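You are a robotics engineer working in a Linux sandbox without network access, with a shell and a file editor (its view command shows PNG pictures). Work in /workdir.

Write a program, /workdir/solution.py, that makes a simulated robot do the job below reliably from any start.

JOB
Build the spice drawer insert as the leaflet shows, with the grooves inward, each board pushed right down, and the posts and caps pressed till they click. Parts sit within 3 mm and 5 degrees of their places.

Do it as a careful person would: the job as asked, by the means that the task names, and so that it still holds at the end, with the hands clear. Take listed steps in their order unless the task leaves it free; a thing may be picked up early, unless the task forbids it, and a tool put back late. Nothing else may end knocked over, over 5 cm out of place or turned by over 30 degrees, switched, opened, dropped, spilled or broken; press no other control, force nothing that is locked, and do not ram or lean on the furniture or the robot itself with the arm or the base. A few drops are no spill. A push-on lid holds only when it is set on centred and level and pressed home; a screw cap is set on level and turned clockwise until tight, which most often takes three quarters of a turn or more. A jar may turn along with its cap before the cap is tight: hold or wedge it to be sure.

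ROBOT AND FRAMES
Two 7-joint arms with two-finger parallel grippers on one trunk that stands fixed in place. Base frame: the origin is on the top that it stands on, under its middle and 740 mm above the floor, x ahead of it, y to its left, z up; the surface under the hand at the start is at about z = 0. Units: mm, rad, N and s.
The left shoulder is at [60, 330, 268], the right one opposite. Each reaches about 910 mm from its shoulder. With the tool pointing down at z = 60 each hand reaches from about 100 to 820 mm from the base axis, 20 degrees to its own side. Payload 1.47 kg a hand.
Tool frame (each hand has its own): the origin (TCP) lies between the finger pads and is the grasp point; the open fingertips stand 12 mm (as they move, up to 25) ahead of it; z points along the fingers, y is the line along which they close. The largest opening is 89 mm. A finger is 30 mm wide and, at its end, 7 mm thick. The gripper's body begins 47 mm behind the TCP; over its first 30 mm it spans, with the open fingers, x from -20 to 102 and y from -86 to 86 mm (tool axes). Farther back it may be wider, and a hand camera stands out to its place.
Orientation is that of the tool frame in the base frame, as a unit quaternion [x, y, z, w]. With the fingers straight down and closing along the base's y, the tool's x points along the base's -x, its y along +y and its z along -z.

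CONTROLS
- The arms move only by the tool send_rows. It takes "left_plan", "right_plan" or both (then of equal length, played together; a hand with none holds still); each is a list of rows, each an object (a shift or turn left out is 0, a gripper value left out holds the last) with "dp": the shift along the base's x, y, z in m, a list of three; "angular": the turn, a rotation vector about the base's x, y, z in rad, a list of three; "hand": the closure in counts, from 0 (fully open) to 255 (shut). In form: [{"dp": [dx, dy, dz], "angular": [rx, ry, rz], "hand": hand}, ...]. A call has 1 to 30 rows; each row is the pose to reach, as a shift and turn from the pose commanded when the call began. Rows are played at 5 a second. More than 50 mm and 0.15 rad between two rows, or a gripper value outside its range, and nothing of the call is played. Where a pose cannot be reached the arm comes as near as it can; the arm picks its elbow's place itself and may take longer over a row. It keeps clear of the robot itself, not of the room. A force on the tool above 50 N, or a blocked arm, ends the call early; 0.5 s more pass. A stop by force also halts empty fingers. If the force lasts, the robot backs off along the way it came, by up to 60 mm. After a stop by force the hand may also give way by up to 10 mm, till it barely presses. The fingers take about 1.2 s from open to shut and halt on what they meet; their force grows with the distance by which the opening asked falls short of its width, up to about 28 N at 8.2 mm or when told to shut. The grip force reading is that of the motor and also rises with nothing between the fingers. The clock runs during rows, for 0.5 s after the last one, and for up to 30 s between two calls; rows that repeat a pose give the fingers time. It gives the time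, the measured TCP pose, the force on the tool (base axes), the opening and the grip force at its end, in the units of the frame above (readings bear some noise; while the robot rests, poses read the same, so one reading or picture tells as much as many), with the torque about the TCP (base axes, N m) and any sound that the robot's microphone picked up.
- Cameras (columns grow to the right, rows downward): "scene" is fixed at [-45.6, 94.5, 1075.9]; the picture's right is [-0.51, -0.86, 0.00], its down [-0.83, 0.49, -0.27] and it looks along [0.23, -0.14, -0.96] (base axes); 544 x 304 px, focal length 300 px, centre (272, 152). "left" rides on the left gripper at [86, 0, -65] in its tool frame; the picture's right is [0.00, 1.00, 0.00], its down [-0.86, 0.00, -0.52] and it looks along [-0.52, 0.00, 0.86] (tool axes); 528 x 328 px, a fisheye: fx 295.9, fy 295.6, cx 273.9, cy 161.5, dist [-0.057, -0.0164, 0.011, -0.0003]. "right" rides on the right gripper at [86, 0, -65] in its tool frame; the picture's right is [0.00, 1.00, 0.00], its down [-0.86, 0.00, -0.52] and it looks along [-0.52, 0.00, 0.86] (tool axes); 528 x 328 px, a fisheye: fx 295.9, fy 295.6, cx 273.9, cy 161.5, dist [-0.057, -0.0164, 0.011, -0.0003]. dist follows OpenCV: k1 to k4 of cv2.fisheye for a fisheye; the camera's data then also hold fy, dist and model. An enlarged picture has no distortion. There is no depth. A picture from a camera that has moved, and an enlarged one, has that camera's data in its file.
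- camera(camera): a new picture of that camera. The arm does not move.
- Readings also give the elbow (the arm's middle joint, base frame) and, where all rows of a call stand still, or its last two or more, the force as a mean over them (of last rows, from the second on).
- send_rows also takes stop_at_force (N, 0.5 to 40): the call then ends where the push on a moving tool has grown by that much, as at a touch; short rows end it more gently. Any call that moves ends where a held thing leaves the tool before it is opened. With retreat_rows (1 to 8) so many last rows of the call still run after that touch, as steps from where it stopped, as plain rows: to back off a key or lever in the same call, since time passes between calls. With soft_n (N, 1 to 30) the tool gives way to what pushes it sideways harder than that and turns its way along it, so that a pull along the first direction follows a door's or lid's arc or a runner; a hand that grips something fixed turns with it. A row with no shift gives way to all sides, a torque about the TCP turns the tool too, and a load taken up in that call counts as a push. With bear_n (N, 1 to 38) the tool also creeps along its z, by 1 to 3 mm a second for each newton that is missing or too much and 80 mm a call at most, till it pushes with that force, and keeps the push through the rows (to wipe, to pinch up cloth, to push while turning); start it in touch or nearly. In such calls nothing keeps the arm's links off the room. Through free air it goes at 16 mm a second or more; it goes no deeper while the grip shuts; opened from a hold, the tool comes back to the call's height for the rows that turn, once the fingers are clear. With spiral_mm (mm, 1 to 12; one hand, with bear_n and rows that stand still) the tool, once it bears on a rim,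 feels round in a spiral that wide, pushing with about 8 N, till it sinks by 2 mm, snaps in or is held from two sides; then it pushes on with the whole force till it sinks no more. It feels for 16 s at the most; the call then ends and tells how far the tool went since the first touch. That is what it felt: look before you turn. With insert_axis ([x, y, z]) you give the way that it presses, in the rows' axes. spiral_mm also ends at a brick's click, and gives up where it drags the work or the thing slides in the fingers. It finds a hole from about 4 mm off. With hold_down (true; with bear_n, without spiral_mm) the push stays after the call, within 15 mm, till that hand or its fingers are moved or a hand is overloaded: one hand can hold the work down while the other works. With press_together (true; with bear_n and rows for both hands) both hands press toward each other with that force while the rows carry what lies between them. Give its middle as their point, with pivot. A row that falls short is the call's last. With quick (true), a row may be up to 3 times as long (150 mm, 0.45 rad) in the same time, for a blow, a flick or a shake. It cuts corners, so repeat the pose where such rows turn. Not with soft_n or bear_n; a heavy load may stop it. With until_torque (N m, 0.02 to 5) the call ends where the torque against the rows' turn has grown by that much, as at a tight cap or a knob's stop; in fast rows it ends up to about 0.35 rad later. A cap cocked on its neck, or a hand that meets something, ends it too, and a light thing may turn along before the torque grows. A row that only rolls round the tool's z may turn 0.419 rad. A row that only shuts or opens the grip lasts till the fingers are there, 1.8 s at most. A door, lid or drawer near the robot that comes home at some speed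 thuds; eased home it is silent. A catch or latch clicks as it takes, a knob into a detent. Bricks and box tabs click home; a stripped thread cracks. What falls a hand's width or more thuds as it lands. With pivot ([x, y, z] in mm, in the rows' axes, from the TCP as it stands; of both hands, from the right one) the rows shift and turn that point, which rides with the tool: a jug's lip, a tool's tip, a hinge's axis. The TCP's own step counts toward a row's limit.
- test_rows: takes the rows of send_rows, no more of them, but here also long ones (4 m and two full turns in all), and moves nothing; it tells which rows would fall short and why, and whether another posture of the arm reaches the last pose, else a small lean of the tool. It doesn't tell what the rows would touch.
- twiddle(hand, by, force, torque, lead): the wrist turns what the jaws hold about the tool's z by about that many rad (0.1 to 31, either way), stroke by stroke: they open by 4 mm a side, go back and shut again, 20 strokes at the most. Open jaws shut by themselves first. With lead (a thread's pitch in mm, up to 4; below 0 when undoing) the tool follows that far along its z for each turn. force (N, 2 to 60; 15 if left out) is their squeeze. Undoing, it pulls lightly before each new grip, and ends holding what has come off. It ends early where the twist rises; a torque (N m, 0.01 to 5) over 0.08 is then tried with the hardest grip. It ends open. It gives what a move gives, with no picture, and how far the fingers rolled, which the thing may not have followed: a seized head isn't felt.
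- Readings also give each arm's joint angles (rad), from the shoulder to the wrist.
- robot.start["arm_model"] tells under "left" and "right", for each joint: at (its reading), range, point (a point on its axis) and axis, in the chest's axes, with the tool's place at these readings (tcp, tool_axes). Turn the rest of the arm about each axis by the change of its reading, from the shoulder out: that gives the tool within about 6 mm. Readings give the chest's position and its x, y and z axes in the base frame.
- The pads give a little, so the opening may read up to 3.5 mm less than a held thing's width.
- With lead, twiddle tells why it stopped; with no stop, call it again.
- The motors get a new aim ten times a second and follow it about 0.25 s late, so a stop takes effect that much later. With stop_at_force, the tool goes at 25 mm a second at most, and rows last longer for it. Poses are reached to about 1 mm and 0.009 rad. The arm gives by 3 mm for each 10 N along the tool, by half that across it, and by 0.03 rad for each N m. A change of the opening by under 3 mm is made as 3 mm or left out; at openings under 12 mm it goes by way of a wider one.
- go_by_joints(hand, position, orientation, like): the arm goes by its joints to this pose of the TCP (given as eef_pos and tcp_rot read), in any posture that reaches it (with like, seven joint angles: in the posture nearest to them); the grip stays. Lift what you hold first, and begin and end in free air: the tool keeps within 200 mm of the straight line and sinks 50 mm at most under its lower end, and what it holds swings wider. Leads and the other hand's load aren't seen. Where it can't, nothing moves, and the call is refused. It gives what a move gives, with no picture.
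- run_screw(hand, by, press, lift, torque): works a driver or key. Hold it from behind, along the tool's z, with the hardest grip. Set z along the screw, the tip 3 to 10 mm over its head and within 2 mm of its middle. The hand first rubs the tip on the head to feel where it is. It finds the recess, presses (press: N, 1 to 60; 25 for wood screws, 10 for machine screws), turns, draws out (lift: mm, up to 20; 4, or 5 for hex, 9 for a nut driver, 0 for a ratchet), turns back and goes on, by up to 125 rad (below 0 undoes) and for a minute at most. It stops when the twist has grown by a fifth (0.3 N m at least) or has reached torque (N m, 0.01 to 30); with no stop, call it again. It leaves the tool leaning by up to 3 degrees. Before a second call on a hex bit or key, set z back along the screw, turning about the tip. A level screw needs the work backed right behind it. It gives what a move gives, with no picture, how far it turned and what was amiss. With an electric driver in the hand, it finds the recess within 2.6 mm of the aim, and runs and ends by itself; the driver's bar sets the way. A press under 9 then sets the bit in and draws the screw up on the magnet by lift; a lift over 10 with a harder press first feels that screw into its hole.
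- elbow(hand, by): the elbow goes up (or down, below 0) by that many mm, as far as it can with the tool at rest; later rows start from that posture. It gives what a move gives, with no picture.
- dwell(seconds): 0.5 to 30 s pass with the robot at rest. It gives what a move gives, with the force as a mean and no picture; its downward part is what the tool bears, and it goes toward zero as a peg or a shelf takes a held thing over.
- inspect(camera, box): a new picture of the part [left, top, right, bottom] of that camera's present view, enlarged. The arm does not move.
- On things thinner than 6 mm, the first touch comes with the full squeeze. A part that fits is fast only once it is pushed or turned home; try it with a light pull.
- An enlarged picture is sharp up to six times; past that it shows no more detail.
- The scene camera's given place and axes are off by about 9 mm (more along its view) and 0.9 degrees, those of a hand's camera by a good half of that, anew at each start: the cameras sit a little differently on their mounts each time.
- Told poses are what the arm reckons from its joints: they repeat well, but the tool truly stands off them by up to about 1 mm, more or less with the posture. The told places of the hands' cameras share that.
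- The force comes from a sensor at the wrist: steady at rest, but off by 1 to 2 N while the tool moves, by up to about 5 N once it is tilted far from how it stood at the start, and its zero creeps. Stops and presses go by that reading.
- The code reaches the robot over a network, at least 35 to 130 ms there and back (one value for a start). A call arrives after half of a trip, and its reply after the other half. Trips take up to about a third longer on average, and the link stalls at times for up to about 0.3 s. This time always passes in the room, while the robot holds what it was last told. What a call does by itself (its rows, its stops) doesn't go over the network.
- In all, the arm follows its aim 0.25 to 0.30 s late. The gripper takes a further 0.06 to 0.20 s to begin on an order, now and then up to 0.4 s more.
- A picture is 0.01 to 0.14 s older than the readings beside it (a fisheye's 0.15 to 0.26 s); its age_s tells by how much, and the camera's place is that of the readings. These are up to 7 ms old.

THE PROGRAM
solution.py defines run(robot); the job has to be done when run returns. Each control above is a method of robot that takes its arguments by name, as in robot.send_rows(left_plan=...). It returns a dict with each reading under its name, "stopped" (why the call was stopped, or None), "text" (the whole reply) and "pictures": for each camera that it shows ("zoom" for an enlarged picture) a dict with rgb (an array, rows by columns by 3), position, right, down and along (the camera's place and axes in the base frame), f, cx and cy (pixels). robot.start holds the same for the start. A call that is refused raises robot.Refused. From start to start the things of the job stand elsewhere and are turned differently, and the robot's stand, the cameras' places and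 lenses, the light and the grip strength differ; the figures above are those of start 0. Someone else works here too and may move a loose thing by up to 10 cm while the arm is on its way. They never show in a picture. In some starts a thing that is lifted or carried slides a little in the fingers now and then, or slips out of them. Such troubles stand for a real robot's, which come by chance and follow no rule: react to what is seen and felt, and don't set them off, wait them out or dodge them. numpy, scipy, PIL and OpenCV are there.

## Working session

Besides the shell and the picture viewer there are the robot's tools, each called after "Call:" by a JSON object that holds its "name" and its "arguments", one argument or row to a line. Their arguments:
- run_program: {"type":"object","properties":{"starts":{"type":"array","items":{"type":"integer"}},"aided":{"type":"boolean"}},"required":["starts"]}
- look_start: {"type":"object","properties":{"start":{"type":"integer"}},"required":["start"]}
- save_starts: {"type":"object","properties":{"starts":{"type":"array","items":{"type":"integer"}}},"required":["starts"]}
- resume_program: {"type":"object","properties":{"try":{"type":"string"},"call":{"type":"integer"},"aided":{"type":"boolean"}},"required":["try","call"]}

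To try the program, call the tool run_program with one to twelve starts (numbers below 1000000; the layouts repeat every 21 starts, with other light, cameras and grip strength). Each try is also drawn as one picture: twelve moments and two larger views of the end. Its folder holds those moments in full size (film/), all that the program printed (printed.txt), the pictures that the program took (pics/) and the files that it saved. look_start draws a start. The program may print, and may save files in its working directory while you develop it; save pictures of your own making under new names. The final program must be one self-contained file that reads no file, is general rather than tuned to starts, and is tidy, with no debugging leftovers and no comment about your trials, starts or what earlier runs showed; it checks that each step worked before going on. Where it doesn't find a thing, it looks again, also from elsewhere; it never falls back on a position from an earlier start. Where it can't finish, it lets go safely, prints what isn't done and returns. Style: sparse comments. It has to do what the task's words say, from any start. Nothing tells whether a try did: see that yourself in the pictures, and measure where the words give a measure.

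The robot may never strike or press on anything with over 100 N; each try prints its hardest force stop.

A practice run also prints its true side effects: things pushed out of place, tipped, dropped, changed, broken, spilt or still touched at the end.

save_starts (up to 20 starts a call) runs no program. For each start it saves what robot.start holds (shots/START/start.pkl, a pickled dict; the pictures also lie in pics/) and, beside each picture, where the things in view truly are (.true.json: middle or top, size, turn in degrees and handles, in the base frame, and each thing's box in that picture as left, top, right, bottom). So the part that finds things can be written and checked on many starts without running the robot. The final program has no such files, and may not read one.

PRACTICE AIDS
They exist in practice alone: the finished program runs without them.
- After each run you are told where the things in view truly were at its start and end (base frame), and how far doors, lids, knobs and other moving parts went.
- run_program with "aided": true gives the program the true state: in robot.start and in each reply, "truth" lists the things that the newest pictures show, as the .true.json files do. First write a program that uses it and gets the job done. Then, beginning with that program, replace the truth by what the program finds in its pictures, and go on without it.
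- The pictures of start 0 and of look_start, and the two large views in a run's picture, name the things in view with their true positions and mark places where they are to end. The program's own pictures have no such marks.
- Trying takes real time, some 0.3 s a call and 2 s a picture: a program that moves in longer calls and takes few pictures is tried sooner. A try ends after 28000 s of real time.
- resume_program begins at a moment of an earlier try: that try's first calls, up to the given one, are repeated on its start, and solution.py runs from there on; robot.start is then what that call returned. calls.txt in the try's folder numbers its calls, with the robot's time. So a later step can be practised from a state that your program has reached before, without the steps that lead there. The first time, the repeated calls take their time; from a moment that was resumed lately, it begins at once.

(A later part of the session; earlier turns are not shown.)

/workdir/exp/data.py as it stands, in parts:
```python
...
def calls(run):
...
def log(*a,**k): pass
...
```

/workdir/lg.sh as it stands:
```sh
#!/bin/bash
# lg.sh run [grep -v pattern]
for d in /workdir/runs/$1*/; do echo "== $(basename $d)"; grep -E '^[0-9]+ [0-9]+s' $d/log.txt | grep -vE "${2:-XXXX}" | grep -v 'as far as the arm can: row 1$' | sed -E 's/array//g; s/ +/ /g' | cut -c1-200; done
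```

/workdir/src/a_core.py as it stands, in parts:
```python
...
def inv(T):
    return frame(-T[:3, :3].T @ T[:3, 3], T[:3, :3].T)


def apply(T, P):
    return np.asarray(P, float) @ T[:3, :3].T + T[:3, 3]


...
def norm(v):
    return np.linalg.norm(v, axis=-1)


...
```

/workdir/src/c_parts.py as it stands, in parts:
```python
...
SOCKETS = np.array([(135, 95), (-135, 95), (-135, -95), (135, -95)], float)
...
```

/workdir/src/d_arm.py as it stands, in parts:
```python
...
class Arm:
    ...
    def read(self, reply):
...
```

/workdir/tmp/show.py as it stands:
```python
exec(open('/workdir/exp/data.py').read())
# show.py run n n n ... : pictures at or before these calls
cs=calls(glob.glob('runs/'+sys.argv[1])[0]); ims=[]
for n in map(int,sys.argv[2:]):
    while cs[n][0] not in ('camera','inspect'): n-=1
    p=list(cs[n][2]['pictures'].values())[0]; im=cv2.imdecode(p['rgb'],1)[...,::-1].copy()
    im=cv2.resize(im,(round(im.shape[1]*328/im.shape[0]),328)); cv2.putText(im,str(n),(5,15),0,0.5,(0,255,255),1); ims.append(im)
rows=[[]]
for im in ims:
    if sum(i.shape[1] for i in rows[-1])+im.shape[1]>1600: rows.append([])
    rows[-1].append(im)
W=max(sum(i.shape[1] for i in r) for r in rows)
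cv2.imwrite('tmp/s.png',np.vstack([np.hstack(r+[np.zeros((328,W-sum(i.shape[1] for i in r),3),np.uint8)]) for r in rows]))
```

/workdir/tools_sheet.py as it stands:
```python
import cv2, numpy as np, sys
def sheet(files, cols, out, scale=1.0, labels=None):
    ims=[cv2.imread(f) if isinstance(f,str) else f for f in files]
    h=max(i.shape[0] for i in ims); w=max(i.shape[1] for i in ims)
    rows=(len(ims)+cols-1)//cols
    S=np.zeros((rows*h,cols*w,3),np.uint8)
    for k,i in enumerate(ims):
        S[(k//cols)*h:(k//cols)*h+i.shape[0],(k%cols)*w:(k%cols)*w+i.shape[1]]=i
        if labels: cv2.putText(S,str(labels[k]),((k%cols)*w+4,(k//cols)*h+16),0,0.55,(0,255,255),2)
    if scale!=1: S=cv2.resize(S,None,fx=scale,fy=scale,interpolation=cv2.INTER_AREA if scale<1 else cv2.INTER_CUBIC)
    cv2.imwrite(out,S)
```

Call:
{"name": "run_program", "arguments": {
  "starts": [1,2,3,4,5,6,7,8,9,10,11,12],
  "aided": true
}}

```text
start 1: the program ran to its end; ended at 1337 s after 1029 calls; force stops 0; side effects: none; picture: runs/029_start1/film.png
truly, at the start (base frame, mm): insert base middle [375.0, -179.0, 6.0], turned -81.0 degrees; long side middle [360.0, 55.0, 28.0], turned 0.0 degrees; short side middle [325.0, -380.0, 28.0], turned 0.0 degrees; long divider middle [360.0, 125.0, 25.0], turned 0.0 degrees; long side middle [360.0, 20.0, 28.0], turned 0.0 degrees; short side middle [325.0, -415.0, 28.0], turned -180.0 degrees; long divider middle [360.0, 90.0, 25.0], turned 0.0 degrees; short divider middle [325.0, -450.0, 25.0], turned 0.0 degrees; short divider middle [325.0, -485.0, 25.0], turned 0.0 degrees; short divider middle [325.0, -520.0, 25.0], turned 0.0 degrees; corner post middle [200.0, 238.0, 11.0], turned 173.0 degrees; post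 cap middle [305.0, -577.0, 8.0], turned 36.0 degrees; corner post middle [304.0, 312.0, 11.0], turned 80.0 degrees; post cap middle [227.0, -694.0, 8.0], turned 43.0 degrees; corner post middle [399.0, 252.0, 11.0], turned -155.0 degrees; post cap middle [533.0, -611.0, 8.0], turned -35.0 degrees
truly, at the end (base frame, mm): insert base middle [372.0, -182.0, 6.0], turned -80.0 degrees; long side middle [467.0, -166.0, 40.0], turned -80.0 degrees; short side middle [350.0, -48.0, 40.0], turned 10.0 degrees; long divider middle [404.0, -177.0, 37.0], turned 99.0 degrees; long side middle [278.0, -198.0, 40.0], turned 100.0 degrees; short side middle [395.0, -315.0, 40.0], turned -170.0 degrees; long divider middle [341.0, -187.0, 37.0], turned 99.0 degrees; short divider middle [373.0, -182.0, 37.0], turned 9.0 degrees; short divider middle [361.0, -115.0, 37.0], turned 9.0 degrees; short divider middle [383.0, -249.0, 37.0], turned 10.0 degrees; corner post middle [489.0, -299.0, 39.0], turned 10.0 degrees; post cap middle [457.0, -375.0, 8.0], turned 71.0 degrees; corner post middle [301.0, -331.0, 39.0], turned 10.0 degrees; post cap middle [227.0, -694.0, 8.0], turned 43.0 degrees; corner post middle [256.0, -65.0, 39.0], turned 100.0 degrees; post cap middle [301.0, -331.0, 77.0], turned -40.0 degrees
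setback: a post slipped out of the fingers
setback: a post did not go in
setback: a cap is not on its seat
setback: a cap met something above its seat
setback: a cap met something above its seat
setback: a cap met something above its seat
setback: a cap met something above its seat
setback: a cap met something above its seat
setback: a cap met something above its seat
setback: a cap met something above its seat
gave up: a cap met something above its seat
not fitted: 3 x cap

start 2: the program ran to its end; ended at 528 s after 473 calls; force stops 0; side effects: none; picture: runs/029_start2/film.png
truly, at the start (base frame, mm): insert base middle [277.0, -169.0, 6.0], turned -99.0 degrees; long side middle [310.0, 55.0, 28.0], turned 0.0 degrees; short side middle [275.0, -380.0, 28.0], turned 0.0 degrees; long divider middle [310.0, 125.0, 25.0], turned 0.0 degrees; long side middle [310.0, 20.0, 28.0], turned 0.0 degrees; short side middle [275.0, -415.0, 28.0], turned -180.0 degrees; long divider middle [310.0, 90.0, 25.0], turned 0.0 degrees; short divider middle [275.0, -450.0, 25.0], turned 0.0 degrees; short divider middle [275.0, -485.0, 25.0], turned 0.0 degrees; short divider middle [275.0, -520.0, 25.0], turned 0.0 degrees; corner post middle [200.0, 190.0, 39.0], turned -90.0 degrees; corner post middle [229.0, 276.0, 11.0], turned 129.0 degrees; post cap middle [172.0, -586.0, 8.0], turned 84.0 degrees; corner post middle [460.0, 263.0, 11.0], turned -34.0 degrees; post cap middle [463.0, -539.0, 8.0], turned 101.0 degrees; corner post middle [528.0, 93.0, 11.0], turned 116.0 degrees
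truly, at the end (base frame, mm): insert base middle [301.0, -159.0, 6.0], turned -94.0 degrees; long side middle [301.0, -164.0, 40.0], turned -94.0 degrees; short side middle [275.0, -380.0, 28.0], turned 0.0 degrees; long divider middle [310.0, 125.0, 25.0], turned 0.0 degrees; long side middle [207.0, -153.0, 40.0], turned 86.0 degrees; short side middle [275.0, -415.0, 28.0], turned -180.0 degrees; long divider middle [310.0, 90.0, 25.0], turned 0.0 degrees; short divider middle [275.0, -450.0, 25.0], turned 0.0 degrees; short divider middle [275.0, -485.0, 25.0], turned 0.0 degrees; short divider middle [275.0, -520.0, 25.0], turned 0.0 degrees; corner post middle [216.0, -18.0, 39.0], turned -94.0 degrees; post cap middle [103.0, -533.0, 8.0], turned 144.0 degrees; corner post middle [197.0, -287.0, 39.0], turned -4.0 degrees; post cap middle [172.0, -586.0, 8.0], turned 84.0 degrees; corner post middle [387.0, -301.0, 39.0], turned -4.0 degrees; post cap middle [463.0, -539.0, 8.0], turned 101.0 degrees
setback: a long side did not go right down
setback: a board did not come to rest on the posts
setback: a board did not come to rest on the posts
setback: a board did not come to rest on the posts
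setback: a board did not come to rest on the posts
setback: a board did not come to rest on the posts
setback: a board did not come to rest on the posts
setback: a board did not come to rest on the posts
gave up: a board did not come to rest on the posts
not fitted: 1 x long side, 2 x short side, 2 x long divider, 3 x short divider, 4 x cap

start 3: the program ran to its end; ended at 1174 s after 1014 calls; force stops 0; side effects: none; picture: runs/029_start3/film.png
truly, at the start (base frame, mm): insert base middle [275.0, -188.0, 6.0], turned -83.0 degrees; long side middle [310.0, 55.0, 28.0], turned 0.0 degrees; short side middle [275.0, -380.0, 28.0], turned 0.0 degrees; long divider middle [310.0, 125.0, 25.0], turned 0.0 degrees; long side middle [310.0, 20.0, 28.0], turned 0.0 degrees; short side middle [275.0, -415.0, 28.0], turned -180.0 degrees; long divider middle [310.0, 90.0, 25.0], turned 0.0 degrees; short divider middle [275.0, -450.0, 25.0], turned 0.0 degrees; short divider middle [275.0, -485.0, 25.0], turned 0.0 degrees; short divider middle [275.0, -520.0, 25.0], turned 0.0 degrees; corner post middle [93.0, 194.0, 11.0], turned -72.0 degrees; post cap middle [175.0, -584.0, 8.0], turned -77.0 degrees; corner post middle [231.0, 284.0, 11.0], turned 142.0 degrees; post cap middle [94.0, -547.0, 8.0], turned 45.0 degrees; corner post middle [332.0, 321.0, 11.0], turned 14.0 degrees; post cap middle [379.0, -578.0, 8.0], turned -124.0 degrees
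truly, at the end (base frame, mm): insert base middle [294.0, -187.0, 6.0], turned -83.0 degrees; long side middle [389.0, -176.0, 40.0], turned -83.0 degrees; short side middle [278.0, -52.0, 40.0], turned 7.0 degrees; long divider middle [326.0, -183.0, 37.0], turned 96.0 degrees; long side middle [199.0, -197.0, 40.0], turned 97.0 degrees; short side middle [310.0, -321.0, 40.0], turned -173.0 degrees; long divider middle [262.0, -190.0, 37.0], turned 96.0 degrees; short divider middle [302.0, -254.0, 37.0], turned 7.0 degrees; short divider middle [295.0, -187.0, 37.0], turned 6.0 degrees; short divider middle [287.0, -119.0, 37.0], turned 6.0 degrees; corner post middle [372.0, -42.0, 39.0], turned -173.0 degrees; post cap middle [184.0, -64.0, 76.0], turned 20.0 degrees; corner post middle [184.0, -64.0, 39.0], turned -173.0 degrees; post cap middle [215.0, -332.0, 76.0], turned 142.0 degrees; corner post middle [215.0, -332.0, 39.0], turned -83.0 degrees; post cap middle [404.0, -310.0, 77.0], turned -121.0 degrees
truly, parts that move: black screws bin turns from 0 (shut) to 42 (open) degrees: -0 at the start, -0 to -0 on the way, -0 at the end; short screws bin turns from 0 (shut) to 42 (open) degrees: -0 at the start, -0 to -0 on the way, -0 at the end; red caps bin turns from 0 (shut) to 42 (open) degrees: -0 at the start, -0 to -0 on the way, -0 at the end; spare dowels bin turns from 0 (shut) to 42 (open) degrees: -0 at the start, -0 to -0 on the way, -0 at the end
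setback: a long divider did not go right down
setback: a cap is not on its seat
setback: a cap met something above its seat
setback: a cap met something above its seat
setback: a cap met something above its seat
setback: a cap met something above its seat
setback: a cap met something above its seat
setback: a cap met something above its seat
setback: a cap met something above its seat
gave up: a cap met something above its seat
not fitted: 2 x cap

start 4: the program ran to its end; ended at 1059 s after 893 calls; force stops 0; side effects: none; picture: runs/029_start4/film.png
truly, at the start (base frame, mm): insert base middle [290.0, -166.0, 6.0], turned -95.0 degrees; long side middle [310.0, 55.0, 28.0], turned 0.0 degrees; short side middle [275.0, -380.0, 28.0], turned 0.0 degrees; long divider middle [310.0, 125.0, 25.0], turned 0.0 degrees; long side middle [310.0, 20.0, 28.0], turned 0.0 degrees; short side middle [275.0, -415.0, 28.0], turned -180.0 degrees; long divider middle [310.0, 90.0, 25.0], turned 0.0 degrees; short divider middle [275.0, -450.0, 25.0], turned 0.0 degrees; short divider middle [275.0, -485.0, 25.0], turned 0.0 degrees; short divider middle [275.0, -520.0, 25.0], turned 0.0 degrees; corner post middle [18.0, 159.0, 11.0], turned 77.0 degrees; post cap middle [77.0, -614.0, 8.0], turned 42.0 degrees; corner post middle [156.0, 278.0, 11.0], turned -117.0 degrees; post cap middle [157.0, -612.0, 8.0], turned -8.0 degrees; corner post middle [309.0, 255.0, 11.0], turned -97.0 degrees; post cap middle [298.0, -697.0, 8.0], turned 79.0 degrees
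truly, at the end (base frame, mm): insert base middle [311.0, -162.0, 6.0], turned -93.0 degrees; long side middle [406.0, -167.0, 40.0], turned -93.0 degrees; short side middle [318.0, -27.0, 40.0], turned -3.0 degrees; long divider middle [343.0, -163.0, 37.0], turned 87.0 degrees; long side middle [216.0, -157.0, 40.0], turned 87.0 degrees; short side middle [304.0, -297.0, 40.0], turned 177.0 degrees; long divider middle [279.0, -160.0, 37.0], turned 87.0 degrees; short divider middle [307.0, -229.0, 37.0], turned -3.0 degrees; short divider middle [311.0, -162.0, 37.0], turned -3.0 degrees; short divider middle [315.0, -94.0, 37.0], turned -3.0 degrees; corner post middle [398.0, -302.0, 39.0], turned 177.0 degrees; post cap middle [223.0, -22.0, 76.0], turned -169.0 degrees; corner post middle [413.0, -33.0, 39.0], turned -3.0 degrees; post cap middle [209.0, -292.0, 76.0], turned 88.0 degrees; corner post middle [223.0, -22.0, 39.0], turned 177.0 degrees; post cap middle [413.0, -33.0, 76.0], turned 104.0 degrees
setback: no post can be taken
the insert is built

start 5: the program ran to its end; ended at 1734 s after 1293 calls; force stops 0; side effects: none; picture: runs/029_start5/film.png
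truly, at the start (base frame, mm): insert base middle [309.0, -169.0, 6.0], turned -98.0 degrees; long side middle [310.0, 55.0, 28.0], turned 0.0 degrees; short side middle [275.0, -380.0, 28.0], turned 0.0 degrees; long divider middle [310.0, 125.0, 25.0], turned 0.0 degrees; long side middle [310.0, 20.0, 28.0], turned 0.0 degrees; short side middle [275.0, -415.0, 28.0], turned -180.0 degrees; long divider middle [310.0, 90.0, 25.0], turned 0.0 degrees; short divider middle [275.0, -450.0, 25.0], turned 0.0 degrees; short divider middle [275.0, -485.0, 25.0], turned 0.0 degrees; short divider middle [275.0, -520.0, 25.0], turned 0.0 degrees; corner post middle [145.0, 54.0, 11.0], turned -113.0 degrees; post cap middle [64.0, -638.0, 8.0], turned -94.0 degrees; corner post middle [199.0, 260.0, 11.0], turned -78.0 degrees; post cap middle [171.0, -554.0, 8.0], turned 78.0 degrees; corner post middle [338.0, 267.0, 11.0], turned -98.0 degrees; post cap middle [252.0, -636.0, 8.0], turned -17.0 degrees
truly, at the end (base frame, mm): insert base middle [311.0, -169.0, 6.0], turned -98.0 degrees; long side middle [405.0, -182.0, 40.0], turned -98.0 degrees; short side middle [329.0, -35.0, 40.0], turned -8.0 degrees; long divider middle [343.0, -173.0, 37.0], turned 82.0 degrees; long side middle [216.0, -156.0, 40.0], turned 82.0 degrees; short side middle [293.0, -303.0, 40.0], turned 172.0 degrees; long divider middle [279.0, -165.0, 37.0], turned 82.0 degrees; short divider middle [302.0, -236.0, 37.0], turned -8.0 degrees; short divider middle [310.0, -169.0, 37.0], turned -8.0 degrees; short divider middle [319.0, -102.0, 37.0], turned -8.0 degrees; corner post middle [198.0, -290.0, 39.0], turned 172.0 degrees; post cap middle [235.0, -22.0, 76.0], turned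 75.0 degrees; corner post middle [387.0, -315.0, 39.0], turned 172.0 degrees; post cap middle [171.0, -554.0, 8.0], turned 78.0 degrees; corner post middle [235.0, -22.0, 39.0], turned 172.0 degrees; post cap middle [252.0, -636.0, 8.0], turned -17.0 degrees
setback: a post slipped out of the fingers
setback: a post slipped out of the fingers
setback: a post slipped out of the fingers
setback: the fingers met something on the way to a post
setback: a long side is not where it was
setback: a long divider did not go right down
setback: a short divider did not go right down
setback: the base is not where it was
setback: the base is not where it was
setback: the base is not where it was
setback: the base is not where it was
setback: the base is not where it was
setback: the base is not where it was
setback: the base is not where it was
setback: the base is not where it was
gave up: the base is not where it was
not fitted: 3 x cap

start 6: the program ran to its end; ended at 1062 s after 891 calls; force stops 0; side effects: none; picture: runs/029_start6/film.png
truly, at the start (base frame, mm): insert base middle [296.0, -187.0, 6.0], turned -95.0 degrees; long side middle [360.0, 55.0, 28.0], turned 0.0 degrees; short side middle [325.0, -380.0, 28.0], turned 0.0 degrees; long divider middle [360.0, 125.0, 25.0], turned 0.0 degrees; long side middle [360.0, 20.0, 28.0], turned 0.0 degrees; short side middle [325.0, -415.0, 28.0], turned -180.0 degrees; long divider middle [360.0, 90.0, 25.0], turned 0.0 degrees; short divider middle [325.0, -450.0, 25.0], turned 0.0 degrees; short divider middle [325.0, -485.0, 25.0], turned 0.0 degrees; short divider middle [325.0, -520.0, 25.0], turned 0.0 degrees; corner post middle [155.0, 180.0, 11.0], turned -33.0 degrees;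 post cap middle [129.0, -649.0, 8.0], turned -48.0 degrees; corner post middle [211.0, 285.0, 11.0], turned 31.0 degrees; post cap middle [208.0, -595.0, 8.0], turned 101.0 degrees; corner post middle [314.0, 271.0, 11.0], turned 67.0 degrees; post cap middle [464.0, -565.0, 8.0], turned -118.0 degrees
truly, at the end (base frame, mm): insert base middle [317.0, -186.0, 6.0], turned -93.0 degrees; long side middle [413.0, -191.0, 40.0], turned -93.0 degrees; short side middle [323.0, -51.0, 40.0], turned -3.0 degrees; long divider middle [349.0, -188.0, 37.0], turned 88.0 degrees; long side middle [222.0, -183.0, 40.0], turned 87.0 degrees; short side middle [312.0, -321.0, 40.0], turned 177.0 degrees; long divider middle [285.0, -185.0, 37.0], turned 88.0 degrees; short divider middle [315.0, -255.0, 37.0], turned -2.0 degrees; short divider middle [317.0, -186.0, 37.0], turned -3.0 degrees; short divider middle [320.0, -119.0, 37.0], turned -3.0 degrees; corner post middle [406.0, -326.0, 39.0], turned -93.0 degrees; post cap middle [229.0, -47.0, 76.0], turned 85.0 degrees; corner post middle [419.0, -56.0, 39.0], turned 177.0 degrees; post cap middle [216.0, -317.0, 76.0], turned 176.0 degrees; corner post middle [229.0, -47.0, 39.0], turned 87.0 degrees; post cap middle [419.0, -56.0, 76.0], turned -90.0 degrees
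setback: a short side did not go right down
setback: a short side did not go right down
the insert is built

start 7: the program ran to its end; ended at 810 s after 619 calls; force stops 0; side effects: none; picture: runs/029_start7/film.png
truly, at the start (base frame, mm): insert base middle [276.0, -190.0, 6.0], turned -4.0 degrees; long side middle [310.0, 55.0, 28.0], turned 0.0 degrees; short side middle [275.0, -380.0, 28.0], turned 0.0 degrees; long divider middle [310.0, 125.0, 25.0], turned 0.0 degrees; long side middle [310.0, 20.0, 28.0], turned 0.0 degrees; short side middle [275.0, -415.0, 28.0], turned -180.0 degrees; long divider middle [310.0, 90.0, 25.0], turned 0.0 degrees; short divider middle [275.0, -450.0, 25.0], turned 0.0 degrees; short divider middle [275.0, -485.0, 25.0], turned 0.0 degrees; short divider middle [275.0, -520.0, 25.0], turned 0.0 degrees; corner post middle [7.0, 148.0, 11.0], turned -108.0 degrees; post cap middle [265.0, -690.0, 8.0], turned -65.0 degrees; corner post middle [198.0, 312.0, 11.0], turned -141.0 degrees; post cap middle [179.0, -569.0, 8.0], turned -78.0 degrees; corner post middle [318.0, 322.0, 11.0], turned -166.0 degrees; post cap middle [270.0, -570.0, 8.0], turned -166.0 degrees
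truly, at the end (base frame, mm): insert base middle [287.0, -139.0, 6.0], turned -14.0 degrees; long side middle [310.0, 55.0, 28.0], turned 0.0 degrees; short side middle [275.0, -380.0, 28.0], turned 0.0 degrees; long divider middle [310.0, 125.0, 25.0], turned 0.0 degrees; long side middle [310.0, 20.0, 28.0], turned 0.0 degrees; short side middle [275.0, -415.0, 28.0], turned -180.0 degrees; long divider middle [310.0, 90.0, 25.0], turned 0.0 degrees; short divider middle [275.0, -450.0, 25.0], turned 0.0 degrees; short divider middle [275.0, -485.0, 25.0], turned 0.0 degrees; short divider middle [275.0, -520.0, 25.0], turned 0.0 degrees; corner post middle [7.0, 148.0, 11.0], turned -108.0 degrees; post cap middle [265.0, -690.0, 8.0], turned -65.0 degrees; corner post middle [441.0, -80.0, 39.0], turned -104.0 degrees; post cap middle [179.0, -569.0, 8.0], turned -78.0 degrees; corner post middle [395.0, -264.0, 39.0], turned 76.0 degrees; post cap middle [270.0, -570.0, 8.0], turned -166.0 degrees
setback: a post slipped out of the fingers
setback: a post slipped out of the fingers
setback: a post slipped out of the fingers
setback: no post can be taken
setback: there is no clear way
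setback: there is no clear way
setback: there is no clear way
setback: there is no clear way
setback: there is no clear way
setback: there is no clear way
setback: there is no clear way
setback: there is no clear way
gave up: there is no clear way
not fitted: 1 x post, 2 x long side, 2 x short side, 2 x long divider, 3 x short divider, 4 x cap

start 8: the program ran to its end; ended at 975 s after 840 calls; force stops 0; side effects: none; picture: runs/029_start8/film.png
truly, at the start (base frame, mm): insert base middle [250.0, -188.0, 6.0], turned -93.0 degrees; long side middle [310.0, 55.0, 28.0], turned 0.0 degrees; short side middle [275.0, -380.0, 28.0], turned 0.0 degrees; long divider middle [310.0, 125.0, 25.0], turned 0.0 degrees; long side middle [310.0, 20.0, 28.0], turned 0.0 degrees; short side middle [275.0, -415.0, 28.0], turned -180.0 degrees; long divider middle [310.0, 90.0, 25.0], turned 0.0 degrees; short divider middle [275.0, -450.0, 25.0], turned 0.0 degrees; short divider middle [275.0, -485.0, 25.0], turned 0.0 degrees; short divider middle [275.0, -520.0, 25.0], turned 0.0 degrees; corner post middle [200.0, 190.0, 39.0], turned -90.0 degrees; post cap middle [237.0, -642.0, 8.0], turned -116.0 degrees; corner post middle [219.0, 272.0, 11.0], turned -13.0 degrees; post cap middle [361.0, -646.0, 8.0], turned 80.0 degrees; corner post middle [322.0, 245.0, 11.0], turned -6.0 degrees; post cap middle [404.0, -567.0, 8.0], turned -125.0 degrees
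truly, at the end (base frame, mm): insert base middle [286.0, -184.0, 6.0], turned -87.0 degrees; long side middle [381.0, -178.0, 40.0], turned -87.0 degrees; short side middle [279.0, -49.0, 40.0], turned 3.0 degrees; long divider middle [318.0, -182.0, 37.0], turned 93.0 degrees; long side middle [191.0, -189.0, 40.0], turned 93.0 degrees; short side middle [294.0, -319.0, 40.0], turned -177.0 degrees; long divider middle [254.0, -186.0, 37.0], turned 93.0 degrees; short divider middle [291.0, -252.0, 37.0], turned 3.0 degrees; short divider middle [286.0, -184.0, 37.0], turned 3.0 degrees; short divider middle [283.0, -116.0, 37.0], turned 3.0 degrees; corner post middle [184.0, -54.0, 39.0], turned -87.0 degrees; post cap middle [184.0, -54.0, 76.0], turned 8.0 degrees; corner post middle [388.0, -314.0, 39.0], turned -177.0 degrees; post cap middle [374.0, -44.0, 76.0], turned -145.0 degrees; corner post middle [198.0, -324.0, 39.0], turned 92.0 degrees; post cap middle [388.0, -314.0, 76.0], turned -123.0 degrees
the insert is built

start 9: the program ran to its end; ended at 735 s after 673 calls; force stops 0; side effects: none; picture: runs/029_start9/film.png
truly, at the start (base frame, mm): insert base middle [316.0, -186.0, 6.0], turned 105.0 degrees; long side middle [310.0, 55.0, 28.0], turned 0.0 degrees; short side middle [275.0, -380.0, 28.0], turned 0.0 degrees; long divider middle [310.0, 125.0, 25.0], turned 0.0 degrees; long side middle [310.0, 20.0, 28.0], turned 0.0 degrees; short side middle [275.0, -415.0, 28.0], turned -180.0 degrees; long divider middle [310.0, 90.0, 25.0], turned 0.0 degrees; short divider middle [275.0, -450.0, 25.0], turned 0.0 degrees; short divider middle [275.0, -485.0, 25.0], turned 0.0 degrees; short divider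 middle [275.0, -520.0, 25.0], turned 0.0 degrees; corner post middle [71.0, 114.0, 11.0], turned -120.0 degrees; post cap middle [290.0, -656.0, 8.0], turned -126.0 degrees; corner post middle [140.0, 248.0, 11.0], turned 32.0 degrees; post cap middle [125.0, -465.0, 8.0], turned -124.0 degrees; corner post middle [268.0, 271.0, 11.0], turned 175.0 degrees; post cap middle [401.0, -490.0, 8.0], turned -79.0 degrees
truly, at the end (base frame, mm): insert base middle [317.0, -185.0, 6.0], turned 105.0 degrees; long side middle [409.0, -161.0, 40.0], turned -75.0 degrees; short side middle [321.0, -173.0, 40.0], turned 74.0 degrees; long divider middle [310.0, 125.0, 25.0], turned 0.0 degrees; long side middle [226.0, -211.0, 40.0], turned 105.0 degrees; short side middle [275.0, -415.0, 28.0], turned -180.0 degrees; long divider middle [310.0, 90.0, 25.0], turned 0.0 degrees; short divider middle [275.0, -450.0, 25.0], turned 0.0 degrees; short divider middle [275.0, -485.0, 25.0], turned 0.0 degrees; short divider middle [275.0, -520.0, 25.0], turned 0.0 degrees; corner post middle [444.0, -291.0, 39.0], turned -165.0 degrees; post cap middle [290.0, -656.0, 8.0], turned -126.0 degrees; corner post middle [374.0, -30.0, 39.0], turned 105.0 degrees; post cap middle [125.0, -465.0, 8.0], turned -124.0 degrees; corner post middle [190.0, -80.0, 39.0], turned -165.0 degrees; post cap middle [401.0, -490.0, 8.0], turned -79.0 degrees
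setback: a board did not enter its grooves
setback: a board did not enter its grooves
setback: a short side met something above its seat
setback: a short side met something above its seat
setback: a short side met something above its seat
setback: a short side met something above its seat
setback: a short side met something above its seat
setback: a short side met something above its seat
gave up: a short side met something above its seat
not fitted: 2 x short side, 2 x long divider, 3 x short divider, 4 x cap

start 10: the program ran to its end; ended at 353 s after 374 calls; force stops 0; side effects: none; picture: runs/029_start10/film.png
truly, at the start (base frame, mm): insert base middle [282.0, -166.0, 6.0], turned -93.0 degrees; long side middle [310.0, 55.0, 28.0], turned 0.0 degrees; short side middle [275.0, -380.0, 28.0], turned 0.0 degrees; long divider middle [310.0, 125.0, 25.0], turned 0.0 degrees; long side middle [310.0, 20.0, 28.0], turned 0.0 degrees; short side middle [275.0, -415.0, 28.0], turned -180.0 degrees; long divider middle [310.0, 90.0, 25.0], turned 0.0 degrees; short divider middle [275.0, -450.0, 25.0], turned 0.0 degrees; short divider middle [275.0, -485.0, 25.0], turned 0.0 degrees; short divider middle [275.0, -520.0, 25.0], turned 0.0 degrees; corner post middle [124.0, 203.0, 11.0], turned -170.0 degrees; post cap middle [66.0, -607.0, 8.0], turned 87.0 degrees; corner post middle [260.0, 190.0, 39.0], turned -90.0 degrees; post cap middle [266.0, -575.0, 8.0], turned 89.0 degrees; corner post middle [321.0, 245.0, 11.0], turned 180.0 degrees; post cap middle [425.0, -461.0, 8.0], turned -80.0 degrees
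truly, at the end (base frame, mm): insert base middle [311.0, -162.0, 6.0], turned -92.0 degrees; long side middle [310.0, 55.0, 28.0], turned 0.0 degrees; short side middle [275.0, -380.0, 28.0], turned 0.0 degrees; long divider middle [310.0, 125.0, 25.0], turned 0.0 degrees; long side middle [310.0, 20.0, 28.0], turned 0.0 degrees; short side middle [275.0, -415.0, 28.0], turned -180.0 degrees; long divider middle [310.0, 90.0, 25.0], turned 0.0 degrees; short divider middle [275.0, -450.0, 25.0], turned 0.0 degrees; short divider middle [275.0, -485.0, 25.0], turned 0.0 degrees; short divider middle [275.0, -520.0, 25.0], turned 0.0 degrees; corner post middle [210.0, -292.0, 39.0], turned -92.0 degrees; post cap middle [66.0, -607.0, 8.0], turned 87.0 degrees; corner post middle [222.0, -23.0, 39.0], turned -92.0 degrees; post cap middle [266.0, -575.0, 8.0], turned 89.0 degrees; corner post middle [400.0, -301.0, 39.0], turned 88.0 degrees; post cap middle [425.0, -461.0, 8.0], turned -80.0 degrees
setback: there is no clear way
setback: there is no clear way
setback: there is no clear way
setback: there is no clear way
setback: there is no clear way
setback: there is no clear way
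setback: there is no clear way
setback: there is no clear way
gave up: there is no clear way
not fitted: 1 x post, 2 x long side, 2 x short side, 2 x long divider, 3 x short divider, 4 x cap

start 11: the program ran to its end; ended at 598 s after 481 calls; force stops 0; side effects: none; picture: runs/029_start11/film.png
truly, at the start (base frame, mm): insert base middle [330.0, -167.0, 6.0], turned -90.0 degrees; long side middle [310.0, 55.0, 28.0], turned 0.0 degrees; short side middle [275.0, -380.0, 28.0], turned 0.0 degrees; long divider middle [310.0, 125.0, 25.0], turned 0.0 degrees; long side middle [310.0, 20.0, 28.0], turned 0.0 degrees; short side middle [275.0, -415.0, 28.0], turned -180.0 degrees; long divider middle [310.0, 90.0, 25.0], turned 0.0 degrees; short divider middle [275.0, -450.0, 25.0], turned 0.0 degrees; short divider middle [275.0, -485.0, 25.0], turned 0.0 degrees; short divider middle [275.0, -520.0, 25.0], turned 0.0 degrees; corner post middle [182.0, 328.0, 11.0], turned 103.0 degrees; post cap middle [-6.0, -559.0, 8.0], turned -139.0 degrees; corner post middle [260.0, 190.0, 39.0], turned -90.0 degrees; post cap middle [153.0, -578.0, 8.0], turned 47.0 degrees; corner post middle [347.0, 292.0, 11.0], turned 158.0 degrees; post cap middle [327.0, -600.0, 8.0], turned -4.0 degrees
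truly, at the end (base frame, mm): insert base middle [331.0, -168.0, 6.0], turned -90.0 degrees; long side middle [310.0, 55.0, 28.0], turned 0.0 degrees; short side middle [275.0, -380.0, 28.0], turned 0.0 degrees; long divider middle [310.0, 125.0, 25.0], turned 0.0 degrees; long side middle [328.0, -171.0, 40.0], turned 30.0 degrees; short side middle [275.0, -415.0, 28.0], turned -180.0 degrees; long divider middle [310.0, 90.0, 25.0], turned 0.0 degrees; short divider middle [275.0, -450.0, 25.0], turned 0.0 degrees; short divider middle [275.0, -485.0, 25.0], turned 0.0 degrees; short divider middle [275.0, -520.0, 25.0], turned 0.0 degrees; corner post middle [425.0, -303.0, 39.0], turned -180.0 degrees; post cap middle [-6.0, -559.0, 8.0], turned -139.0 degrees; corner post middle [236.0, -33.0, 39.0], turned -90.0 degrees; post cap middle [153.0, -578.0, 8.0], turned 47.0 degrees; corner post middle [235.0, -303.0, 39.0], turned 90.0 degrees; post cap middle [327.0, -600.0, 8.0], turned -4.0 degrees
setback: a post met something above its seat
setback: a post slipped out of the fingers
setback: a board did not enter its grooves
setback: a board did not come to rest on the posts
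setback: a board did not come to rest on the posts
setback: a board did not come to rest on the posts
setback: a board did not come to rest on the posts
setback: a board did not come to rest on the posts
setback: a board did not come to rest on the posts
setback: a board did not come to rest on the posts
gave up: a board did not come to rest on the posts
not fitted: 2 x long side, 2 x short side, 2 x long divider, 3 x short divider, 4 x cap

start 12: the program ran to its end; ended at 841 s after 743 calls; force stops 0; side effects: none; picture: runs/029_start12/film.png
truly, at the start (base frame, mm): insert base middle [292.0, -177.0, 6.0], turned -104.0 degrees; long side middle [360.0, 55.0, 28.0], turned 0.0 degrees; short side middle [325.0, -380.0, 28.0], turned 0.0 degrees; long divider middle [360.0, 125.0, 25.0], turned 0.0 degrees; long side middle [360.0, 20.0, 28.0], turned 0.0 degrees; short side middle [325.0, -415.0, 28.0], turned -180.0 degrees; long divider middle [360.0, 90.0, 25.0], turned 0.0 degrees; short divider middle [325.0, -450.0, 25.0], turned 0.0 degrees; short divider middle [325.0, -485.0, 25.0], turned 0.0 degrees; short divider middle [325.0, -520.0, 25.0], turned 0.0 degrees; corner post middle [175.0, 250.0, 11.0], turned 27.0 degrees; post cap middle [253.0, -636.0, 8.0], turned -73.0 degrees; corner post middle [310.0, 190.0, 39.0], turned -90.0 degrees; post cap middle [413.0, -680.0, 8.0], turned 82.0 degrees; corner post middle [299.0, 291.0, 11.0], turned -71.0 degrees; post cap middle [515.0, -584.0, 8.0], turned 178.0 degrees
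truly, at the end (base frame, mm): insert base middle [328.0, -172.0, 6.0], turned -103.0 degrees; long side middle [421.0, -193.0, 40.0], turned -103.0 degrees; short side middle [336.0, -160.0, 40.0], turned 46.0 degrees; long divider middle [360.0, 125.0, 25.0], turned 0.0 degrees; long side middle [236.0, -151.0, 40.0], turned 77.0 degrees; short side middle [325.0, -415.0, 28.0], turned -180.0 degrees; long divider middle [360.0, 90.0, 25.0], turned 0.0 degrees; short divider middle [325.0, -450.0, 25.0], turned 0.0 degrees; short divider middle [325.0, -485.0, 25.0], turned 0.0 degrees; short divider middle [325.0, -520.0, 25.0], turned 0.0 degrees; corner post middle [451.0, -61.0, 39.0], turned 77.0 degrees; post cap middle [253.0, -636.0, 8.0], turned -73.0 degrees; corner post middle [265.0, -19.0, 40.0], turned -101.0 degrees; post cap middle [413.0, -680.0, 8.0], turned 82.0 degrees; corner post middle [391.0, -324.0, 39.0], turned 77.0 degrees; post cap middle [515.0, -584.0, 8.0], turned 178.0 degrees
setback: a post is not where it was
setback: a board did not enter its grooves
setback: a short side met something above its seat
setback: a short side met something above its seat
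setback: a board did not enter its grooves
setback: a board did not enter its grooves
setback: a board did not enter its grooves
setback: a board did not enter its grooves
setback: a short side met something above its seat
gave up: a short side met something above its seat
not fitted: 2 x short side, 2 x long divider, 3 x short divider, 4 x cap
```

```bash
cd /workdir; cat > ar.sh <<'EOF'
#!/bin/bash
# ar.sh run pattern before after [count]: log lines around a pattern
./lg.sh $1 "${6:-XXXX}" | grep -m${5:-1} -B$3 -A$4 -E "$2" | sed -E 's/^([0-9]+) [0-9]+s /\1 /; s/\(\(/(/; s/\)\)/)/' | cut -c1-130
EOF
chmod +x ar.sh; ./ar.sh 029_start2 'right down' 16 22; echo; ./ar.sh 029_start11/ 'did not enter' 18 16 2>/dev/null; ./ar.sh 029_start11 'did not enter' 16 14
```

```text
344 lower 1.2 [-0.2 -0.2 0.9] [-0.02 0.03 -0.02] False
345 press 68.3 [-1.4 -2.3 6.5] False
346 press 68.3 [-3.4 -5. 12.6] False
349 STEP 5 long side
356 plan right long side 1 [0. 1.8 0.1] [311. 54.] [-0. -0.] [-94. -0.]
365 grip long side 8.2 [-0.2 0.19 -0.4 ] [-0.2 0.4 0.2]
371 held long side [1 0 4] yaw 0 tilt 0
371 track [-0.72 0.68 0. ] -0.07 0.8
371 in hand [ 0.99 0.3 -0. ] [-0. 0. -1.01] 0.7
371 align [ -1.26 -0.2 -30.14] [-0.23 2.03 -2.82]
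375 held long side [0 0 4] yaw 0 tilt 0
375 track [ 0.28 -0.21 0. ] 0.07 0.83
375 in hand [-0. 0.01 -0. ] [ 0. 0. -0.07] 0.74
375 align [ 0.22 0.31 -0.23] [-0.35 1.91 -1.77]
376 enter 0 0 51.4 0.8 0.06
377 lower 6.0 [0.1 1.2 0.7] [-0.08 0. 0.01] False
377 SETBACK a long side did not go right down
378 STEP 5 long side
383 held long side [-1 0 4] yaw 0 tilt 0
383 track [-0.41 -0.93 0. ] -0.22 0.73
383 in hand [ 0.15 -0.04 -0. ] [-0. 0. 2.88] 0.7
383 align [-0.09 -0.9 -9.14] [-0.24 1.83 5.78]
387 held long side [-1 -1 4] yaw 1 tilt 0
387 track [0.1 0.23 0. ] 0.03 0.8
387 in hand [ 0.03 -0.09 -0. ] [ 0. -0. 0.62] 0.66
387 align [0.92 0.55 0.06] [-0.28 2.01 7.24]
390 held long side [0 0 5] yaw 0 tilt 0
390 track [-0.11 -0.09 0. ] -0.02 0.83
390 in hand [ 0. 0.07 -0. ] [ 0. -0. -1.38] 0.64
390 align [-0.11 0.59 0.26] [-0.26 1.95 -3.19]
391 lower -1.2 [0.9 1. 2.5] [-0.33 0.02 0.1 ] False
392 press 114.9 [1.4 2.5 2.9] False
392 SETBACK a board did not come to rest on the posts
393 STEP 5 long side
398 held long side [-2 -1 4] yaw 0 tilt 6
398 track [-0.05 -0.15 0. ] -0.01 0.75
398 in hand [ 2.72 -1.52 -0. ] [-0. 0. 25.02] 0.34
398 align [ 0.13 0.27 -9.1 ] [-1.1 -2.62 -3.5 ]
402 held long side [-2 -1 5] yaw 0 tilt 6

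363 STEP 4 long side
365 plan right long side 0 [0. 3.1 0.6] [310. 20.] [-180. -0.] [-90. -0.]
374 grip long side 8.0 [-0.05 0.2 0.2 ] [-0.3 -0.2 0.8]
380 held long side [0 0 1] yaw 0 tilt 1
380 track [ 0.33 -1.58 0. ] 0.19 0.99
380 in hand [ 0.23 0.01 -0. ] [-0. -0. -2.83] 0.9
380 align [ 0.22 -2.09 -30.07] [ 6.11 -6.77 1.58]
384 held long side [-1 0 1] yaw 0 tilt 0
384 track [ 0.29 -0.11 0. ] 0.04 1.0
384 in hand [-0.09 -0.07 -0. ] [-0. 0. 1.52] 0.94
384 align [ 0.15 -0.14 -0.22] [-2.55 -0.39 3.5 ]
385 enter 0 0 53.3 6.2 0.05
386 enter 0.7 1.3 53.3 6.2 -0.05
387 enter 0.0 -1.3 53.2 4.3 -0.05
388 enter -0.7 2.6 53.4 7.4 0.08
389 enter 0.0 -2.6 53.2 3.0 0.06
389 SETBACK a board did not enter its grooves
390 STEP 4 long side
395 held long side [-2 0 0] yaw 0 tilt 0
395 track [-1.17 0.81 0. ] -0.12 0.95
395 in hand [ 0.14 -0.24 -0. ] [0. 0. 3.12] 0.94
395 align [-0.67 0.79 -8.88] [-1.9 -0.83 -4.4 ]
399 held long side [-1 0 0] yaw 1 tilt 0
399 track [ 0.33 -0.08 0. ] 0.01 0.94
399 in hand [-0.14 0.1 -0. ] [-0. 0. -1.41] 0.93
399 align [0.05 0.15 0.31] [-1.79 -0.86 -5.72]
402 held long side [-1 0 0] yaw 0 tilt 0
402 track [-0.43 0.05 0. ] -0.01 0.96
402 in hand [ 0.11 0.12 -0. ] [ 0. 0. -1.76] 0.95
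402 align [-0.11 -0.03 0.56] [6.91 0.21 1.24]
403 lower 4.7 [ 0.4 -0.2 -1. ] [-0.05 0.07 -0.02] True
```

```bash
cd /workdir && python tmp/show.py 029_start2 390 398 ; cp tmp/s.png tmp/s1.png; python tmp/show.py 029_start11 380 384 402; python -c "
import cv2,numpy as np
a,b=cv2.imread('tmp/s1.png'),cv2.imread('tmp/s.png'); a=np.hstack([a,np.zeros((328,528,3),np.uint8)]); cv2.imwrite('tmp/s.png',np.vstack([a,b]))"; ./ar.sh 029_start9 'did not enter' 9 32 1 'track|align'; ./ar.sh 029_start12 'did not enter' 9 18 1 'track|align'
```

```text
466 held short side [ 1 -3 0] yaw -1 tilt 0
466 in hand [ 0.93 -0.04 -0. ] [-0. -0. 1.3] 0.9
469 held short side [ 1 -3 0] yaw 0 tilt 0
469 in hand [ 0.04 0.11 -0. ] [ 0. 0. -3.37] 0.91
471 enter 0 0 52.9 4.3 -0.48
472 enter -0.7 1.3 52.7 3.4 -0.41
473 enter -1.4 -1.3 51.9 3.6 -0.37
474 enter -2.0 2.6 51.9 1.7 -0.33
475 enter -2.0 -2.6 51.6 2.9 -0.31
475 SETBACK a board did not enter its grooves
476 STEP 6 short side
481 held short side [ 0 -3 -1] yaw -1 tilt 2
481 in hand [-0.48 -0.25 -0. ] [-0. -0. 4.51] 0.74
485 held short side [ 2 -3 -1] yaw 0 tilt 2
485 in hand [-0.67 0.07 -0. ] [-0. 0. -0.8] 0.86
486 lower 7.1 [-0.3 0.6 -0.1] [-0.09 -0.05 0.01] False
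487 press 125.1 [-1.4 0.1 2.3] False
488 press 124.8 [-3. -0.4 6.4] False
489 press 124.4 [-2.5 -1.8 8.7] False
490 press 123.4 [-4.4 -1.4 9.4] False
490 levelled -1.6
496 held short side [ 2 -2 1] yaw -1 tilt 1
496 in hand [-0.23 0.04 -0. ] [ 0.01 -0. -0.56] 0.78
500 held short side [ 3 -2 1] yaw -1 tilt 2
500 in hand [-1.46 0.2 -0.02] [ 0.06 -0.01 -4.94] 0.77
503 held short side [ 5 -3 1] yaw 0 tilt 2
503 in hand [ 0.1 -0.16 0. ] [-0.05 0.01 4.15] 0.86
505 enter 0 0 54.4 5.8 0.13
506 enter 0.7 1.3 54.2 6.3 0.13
507 enter 1.4 -1.3 54.1 7.2 0.23
508 enter 2.0 2.6 54.0 5.1 0.2
509 enter 2.0 -2.6 53.9 7.1 0.26
509 SETBACK a board did not enter its grooves
510 STEP 6 short side
515 held short side [ 3 -3 2] yaw 0 tilt 2
515 in hand [ 1.02 -0.06 0.01] [-0.01 0. 0.6 ] 0.88
519 held short side [ 3 -3 2] yaw 0 tilt 2
519 in hand [0.08 0.07 0. ] [ 0.01 -0. -1.02] 0.88
522 held short side [ 3 -3 2] yaw 0 tilt 2
522 in hand [-0.02 0.09 -0. ] [ 0.01 -0. -1.27] 0.88
523 lower 4.3 [-1.2 0.1 0.5] [-0.03 -0.13 0.02] False
524 press 121.9 [-1.8 -0.5 4. ] False
519 held short side [-2 1 6] yaw 0 tilt 3
519 in hand [-1.92 0.56 -0. ] [-0. -0. -2.02] 0.75
523 held short side [1 1 6] yaw 0 tilt 3
523 in hand [ 0.01 -0.06 -0. ] [-0. 0. 2.69] 0.83
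524 enter 0 0 54.2 6.9 0.3
525 enter 0.7 1.3 54.0 5.8 0.26
526 enter 1.4 -1.3 53.3 6.0 0.34
527 enter 2.0 2.6 53.3 2.7 0.24
528 enter 2.0 -2.6 53.3 3.9 0.33
528 SETBACK a board did not enter its grooves
529 STEP 6 short side
534 held short side [1 0 6] yaw 0 tilt 6
534 in hand [-1.74 0.09 -0. ] [-0. 0. -2.41] 0.83
538 held short side [3 0 6] yaw 0 tilt 6
538 in hand [ 0.01 -0.05 -0. ] [0. 0. 0.9] 0.81
539 lower 4.8 [ 0.7 0.1 -0.2] [-0.06 0.11 -0.01] False
540 press 122.3 [-1.5 -0.4 3.5] False
541 press 121.8 [-2.5 -1.2 5.7] False
542 press 121.3 [-3.2 -0.7 6.8] False
543 press 120.3 [-3.9 -0.6 7. ] False
544 press 118.5 [-5.2 -0.3 7.5] False
545 press 117.2 [-4.8 -1.2 7.2] False
546 press 116.2 [-4.9 -0.4 7. ] False
547 press 114.9 [-4.4 -0.1 6.9] False
547 levelled -9.3
553 held short side [ 5 0 15] yaw 0 tilt 12
553 in hand [-2.82 1.28 -0.04] [ 0.21 -0.02 -16.87] 0.51
555 SETBACK a short side met something above its seat
```

View /workdir/tmp/s.png

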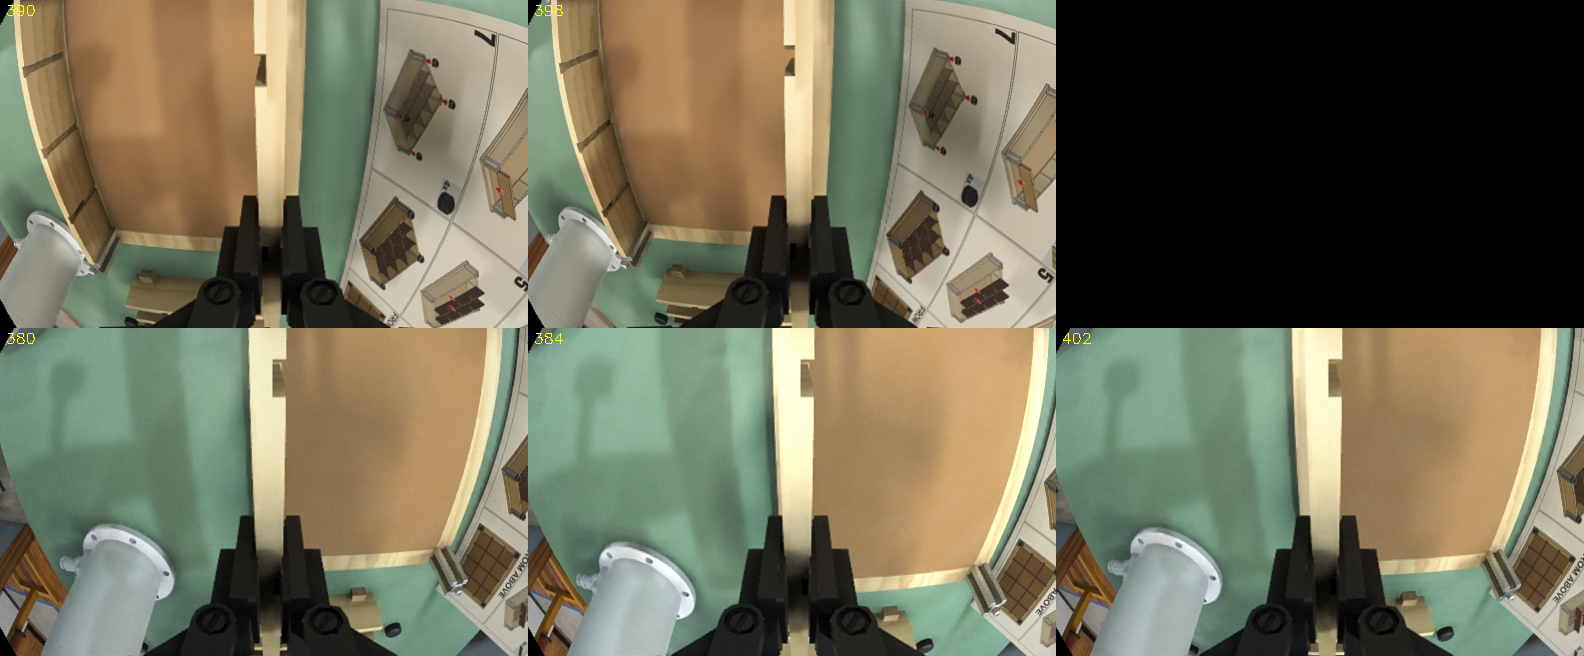

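```bash
cd /workdir && cat > tmp/d3.py <<'EOF'
exec(open('/workdir/exp/data.py').read())
import base64,zlib,re
for i in sys.argv[2:]:
    run=f'runs/{sys.argv[1]}_start{i}'; cs=calls(run)
    cks=sorted(int(re.findall(r'ck_(\d+)',f)[0]) for f in glob.glob(run+'/ck_*'))
    print(i,[l.split('cal ')[1].strip() for l in open(run+'/log.txt') if ' cal right' in l])
    for n in cks:
        s=pickle.loads(zlib.decompress(base64.b64decode(open(f'{run}/ck_{n}.txt').read())))
        if not 4<=len(s['fitted'])<=9: continue
        tr={}
        for k in range(n-30,min(n+60,len(cs))):
            r=cs[k][2]
            if isinstance(r,dict):
                for t in r.get('truth') or []:
                    if t['name']=='corner post' and t['centre'][2] in (39,40):
                        q=apply(inv(s['base']),t['centre']); j=norm(SOCKETS-q[:2]).argmin()
                        if j not in tr or k<=n: tr[j]=(np.round(apply(s['base'],[*SOCKETS[j],0])[:2]-t['centre'][:2],1).tolist(),t['tilt'])
        print('  ',n,len(s['fitted']),round(s['base'][2,3],1),[tr.get(j) for j in range(4)])
    print('   offset',s['arms'][1]['offset'][:3],1000*s['arms'][1]['offset'][3:])
EOF
python tmp/d3.py 029 9 11 12 8
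```

```text
9 ['right 6 [ 314.81 -188.36   11.87] 105.17 0.96 [  1.97  -2.    -3.39 -12.02   0.63  -6.75]']
   389 4 11.9 [([-1.0, -3.0], 0), ([0.0, -3.5], 0), ([0.3, -2.5], 0), ([-0.7, -3.0], 0)]
   417 5 11.9 [([-1.1, -1.5], 0), ([0.5, -1.9], 0), ([0.7, -0.5], 0), ([-0.9, -1.1], 0)]
   445 6 11.9 [([-2.0, -1.7], 0), ([-1.0, -2.3], 0), ([-1.7, -1.3], 0), ([-1.7, -1.8], 0)]
   offset [-0.13 -0.95 -0.23] [0.4  0.09 2.1 ]
11 ['right 6 [ 330.02 -166.54   10.96] 90.03 1.0 [ 0.89  5.49  5.41 -5.35  3.69  2.54]']
   363 4 11.0 [([0.2, 0.5], 0), ([0.7, 0.5], 0), ([0.7, 0.9], 0), ([0.2, 0.9], 0)]
   offset [ 0.61  0.65 -0.17] [-1.76 -0.34  0.89]
12 ['right 6 [ 293.15 -175.8    11.23] 76.06 1.0 [ 0.88 -2.21 -1.69 -5.33  5.01  9.31]']
   439 4 11.2 [([0.2, 0.7], 0), ([0.3, 1.2], 0), ([0.8, 0.8], 0), ([0.6, 1.3], 0)]
   467 5 11.2 [([1.2, 0.9], 0), ([0.7, 1.5], 0), ([1.0, 0.6], 0), ([1.5, 1.0], 0)]
   502 6 11.2 [([1.0, 0.9], 0), ([0.7, 1.5], 0), ([1.1, 0.8], 0), ([1.4, 1.2], 0)]
   offset [ 0.8   0.7  -0.31] [ 1.4  -0.36 -1.27]
8 ['right 6 [ 251.14 -187.15   11.51] 86.92 1.0 [ 7.58 -5.1  -2.72  2.32  3.16  9.12]']
   394 4 11.5 [([0.3, 0.9], 0), ([-0.2, 1.2], 0), ([-0.5, 0.7], 0), ([0.1, 0.4], 0)]
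   470 5 11.5 [([0.7, 0.8], 0), ([0.2, 1.1], 0), ([-0.1, 0.5], 0), ([0.5, 0.2], 0)]
   501 6 11.5 [([0.1, 1.2], 0), ([-0.2, 1.5], 0), ([-0.4, 1.1], 0), ([-0.1, 0.8], 0)]
   529 7 11.5 [([0.5, 0.5], 0), ([0.7, 0.8], 0), ([0.5, 0.9], 0), ([0.2, 0.5], 0)]
   556 8 11.5 [([1.2, 0.9], 0), ([0.7, 1.2], 0), ([0.5, 0.7], 0), ([1.0, 0.3], 0)]
   585 9 11.5 [([1.2, 1.6], 0), ([0.5, 1.9], 0), ([0.3, 1.3], 0), ([1.0, 0.9], 0)]
   offset [ 0.81  0.6  -0.22] [0.3  1.21 0.69]
```

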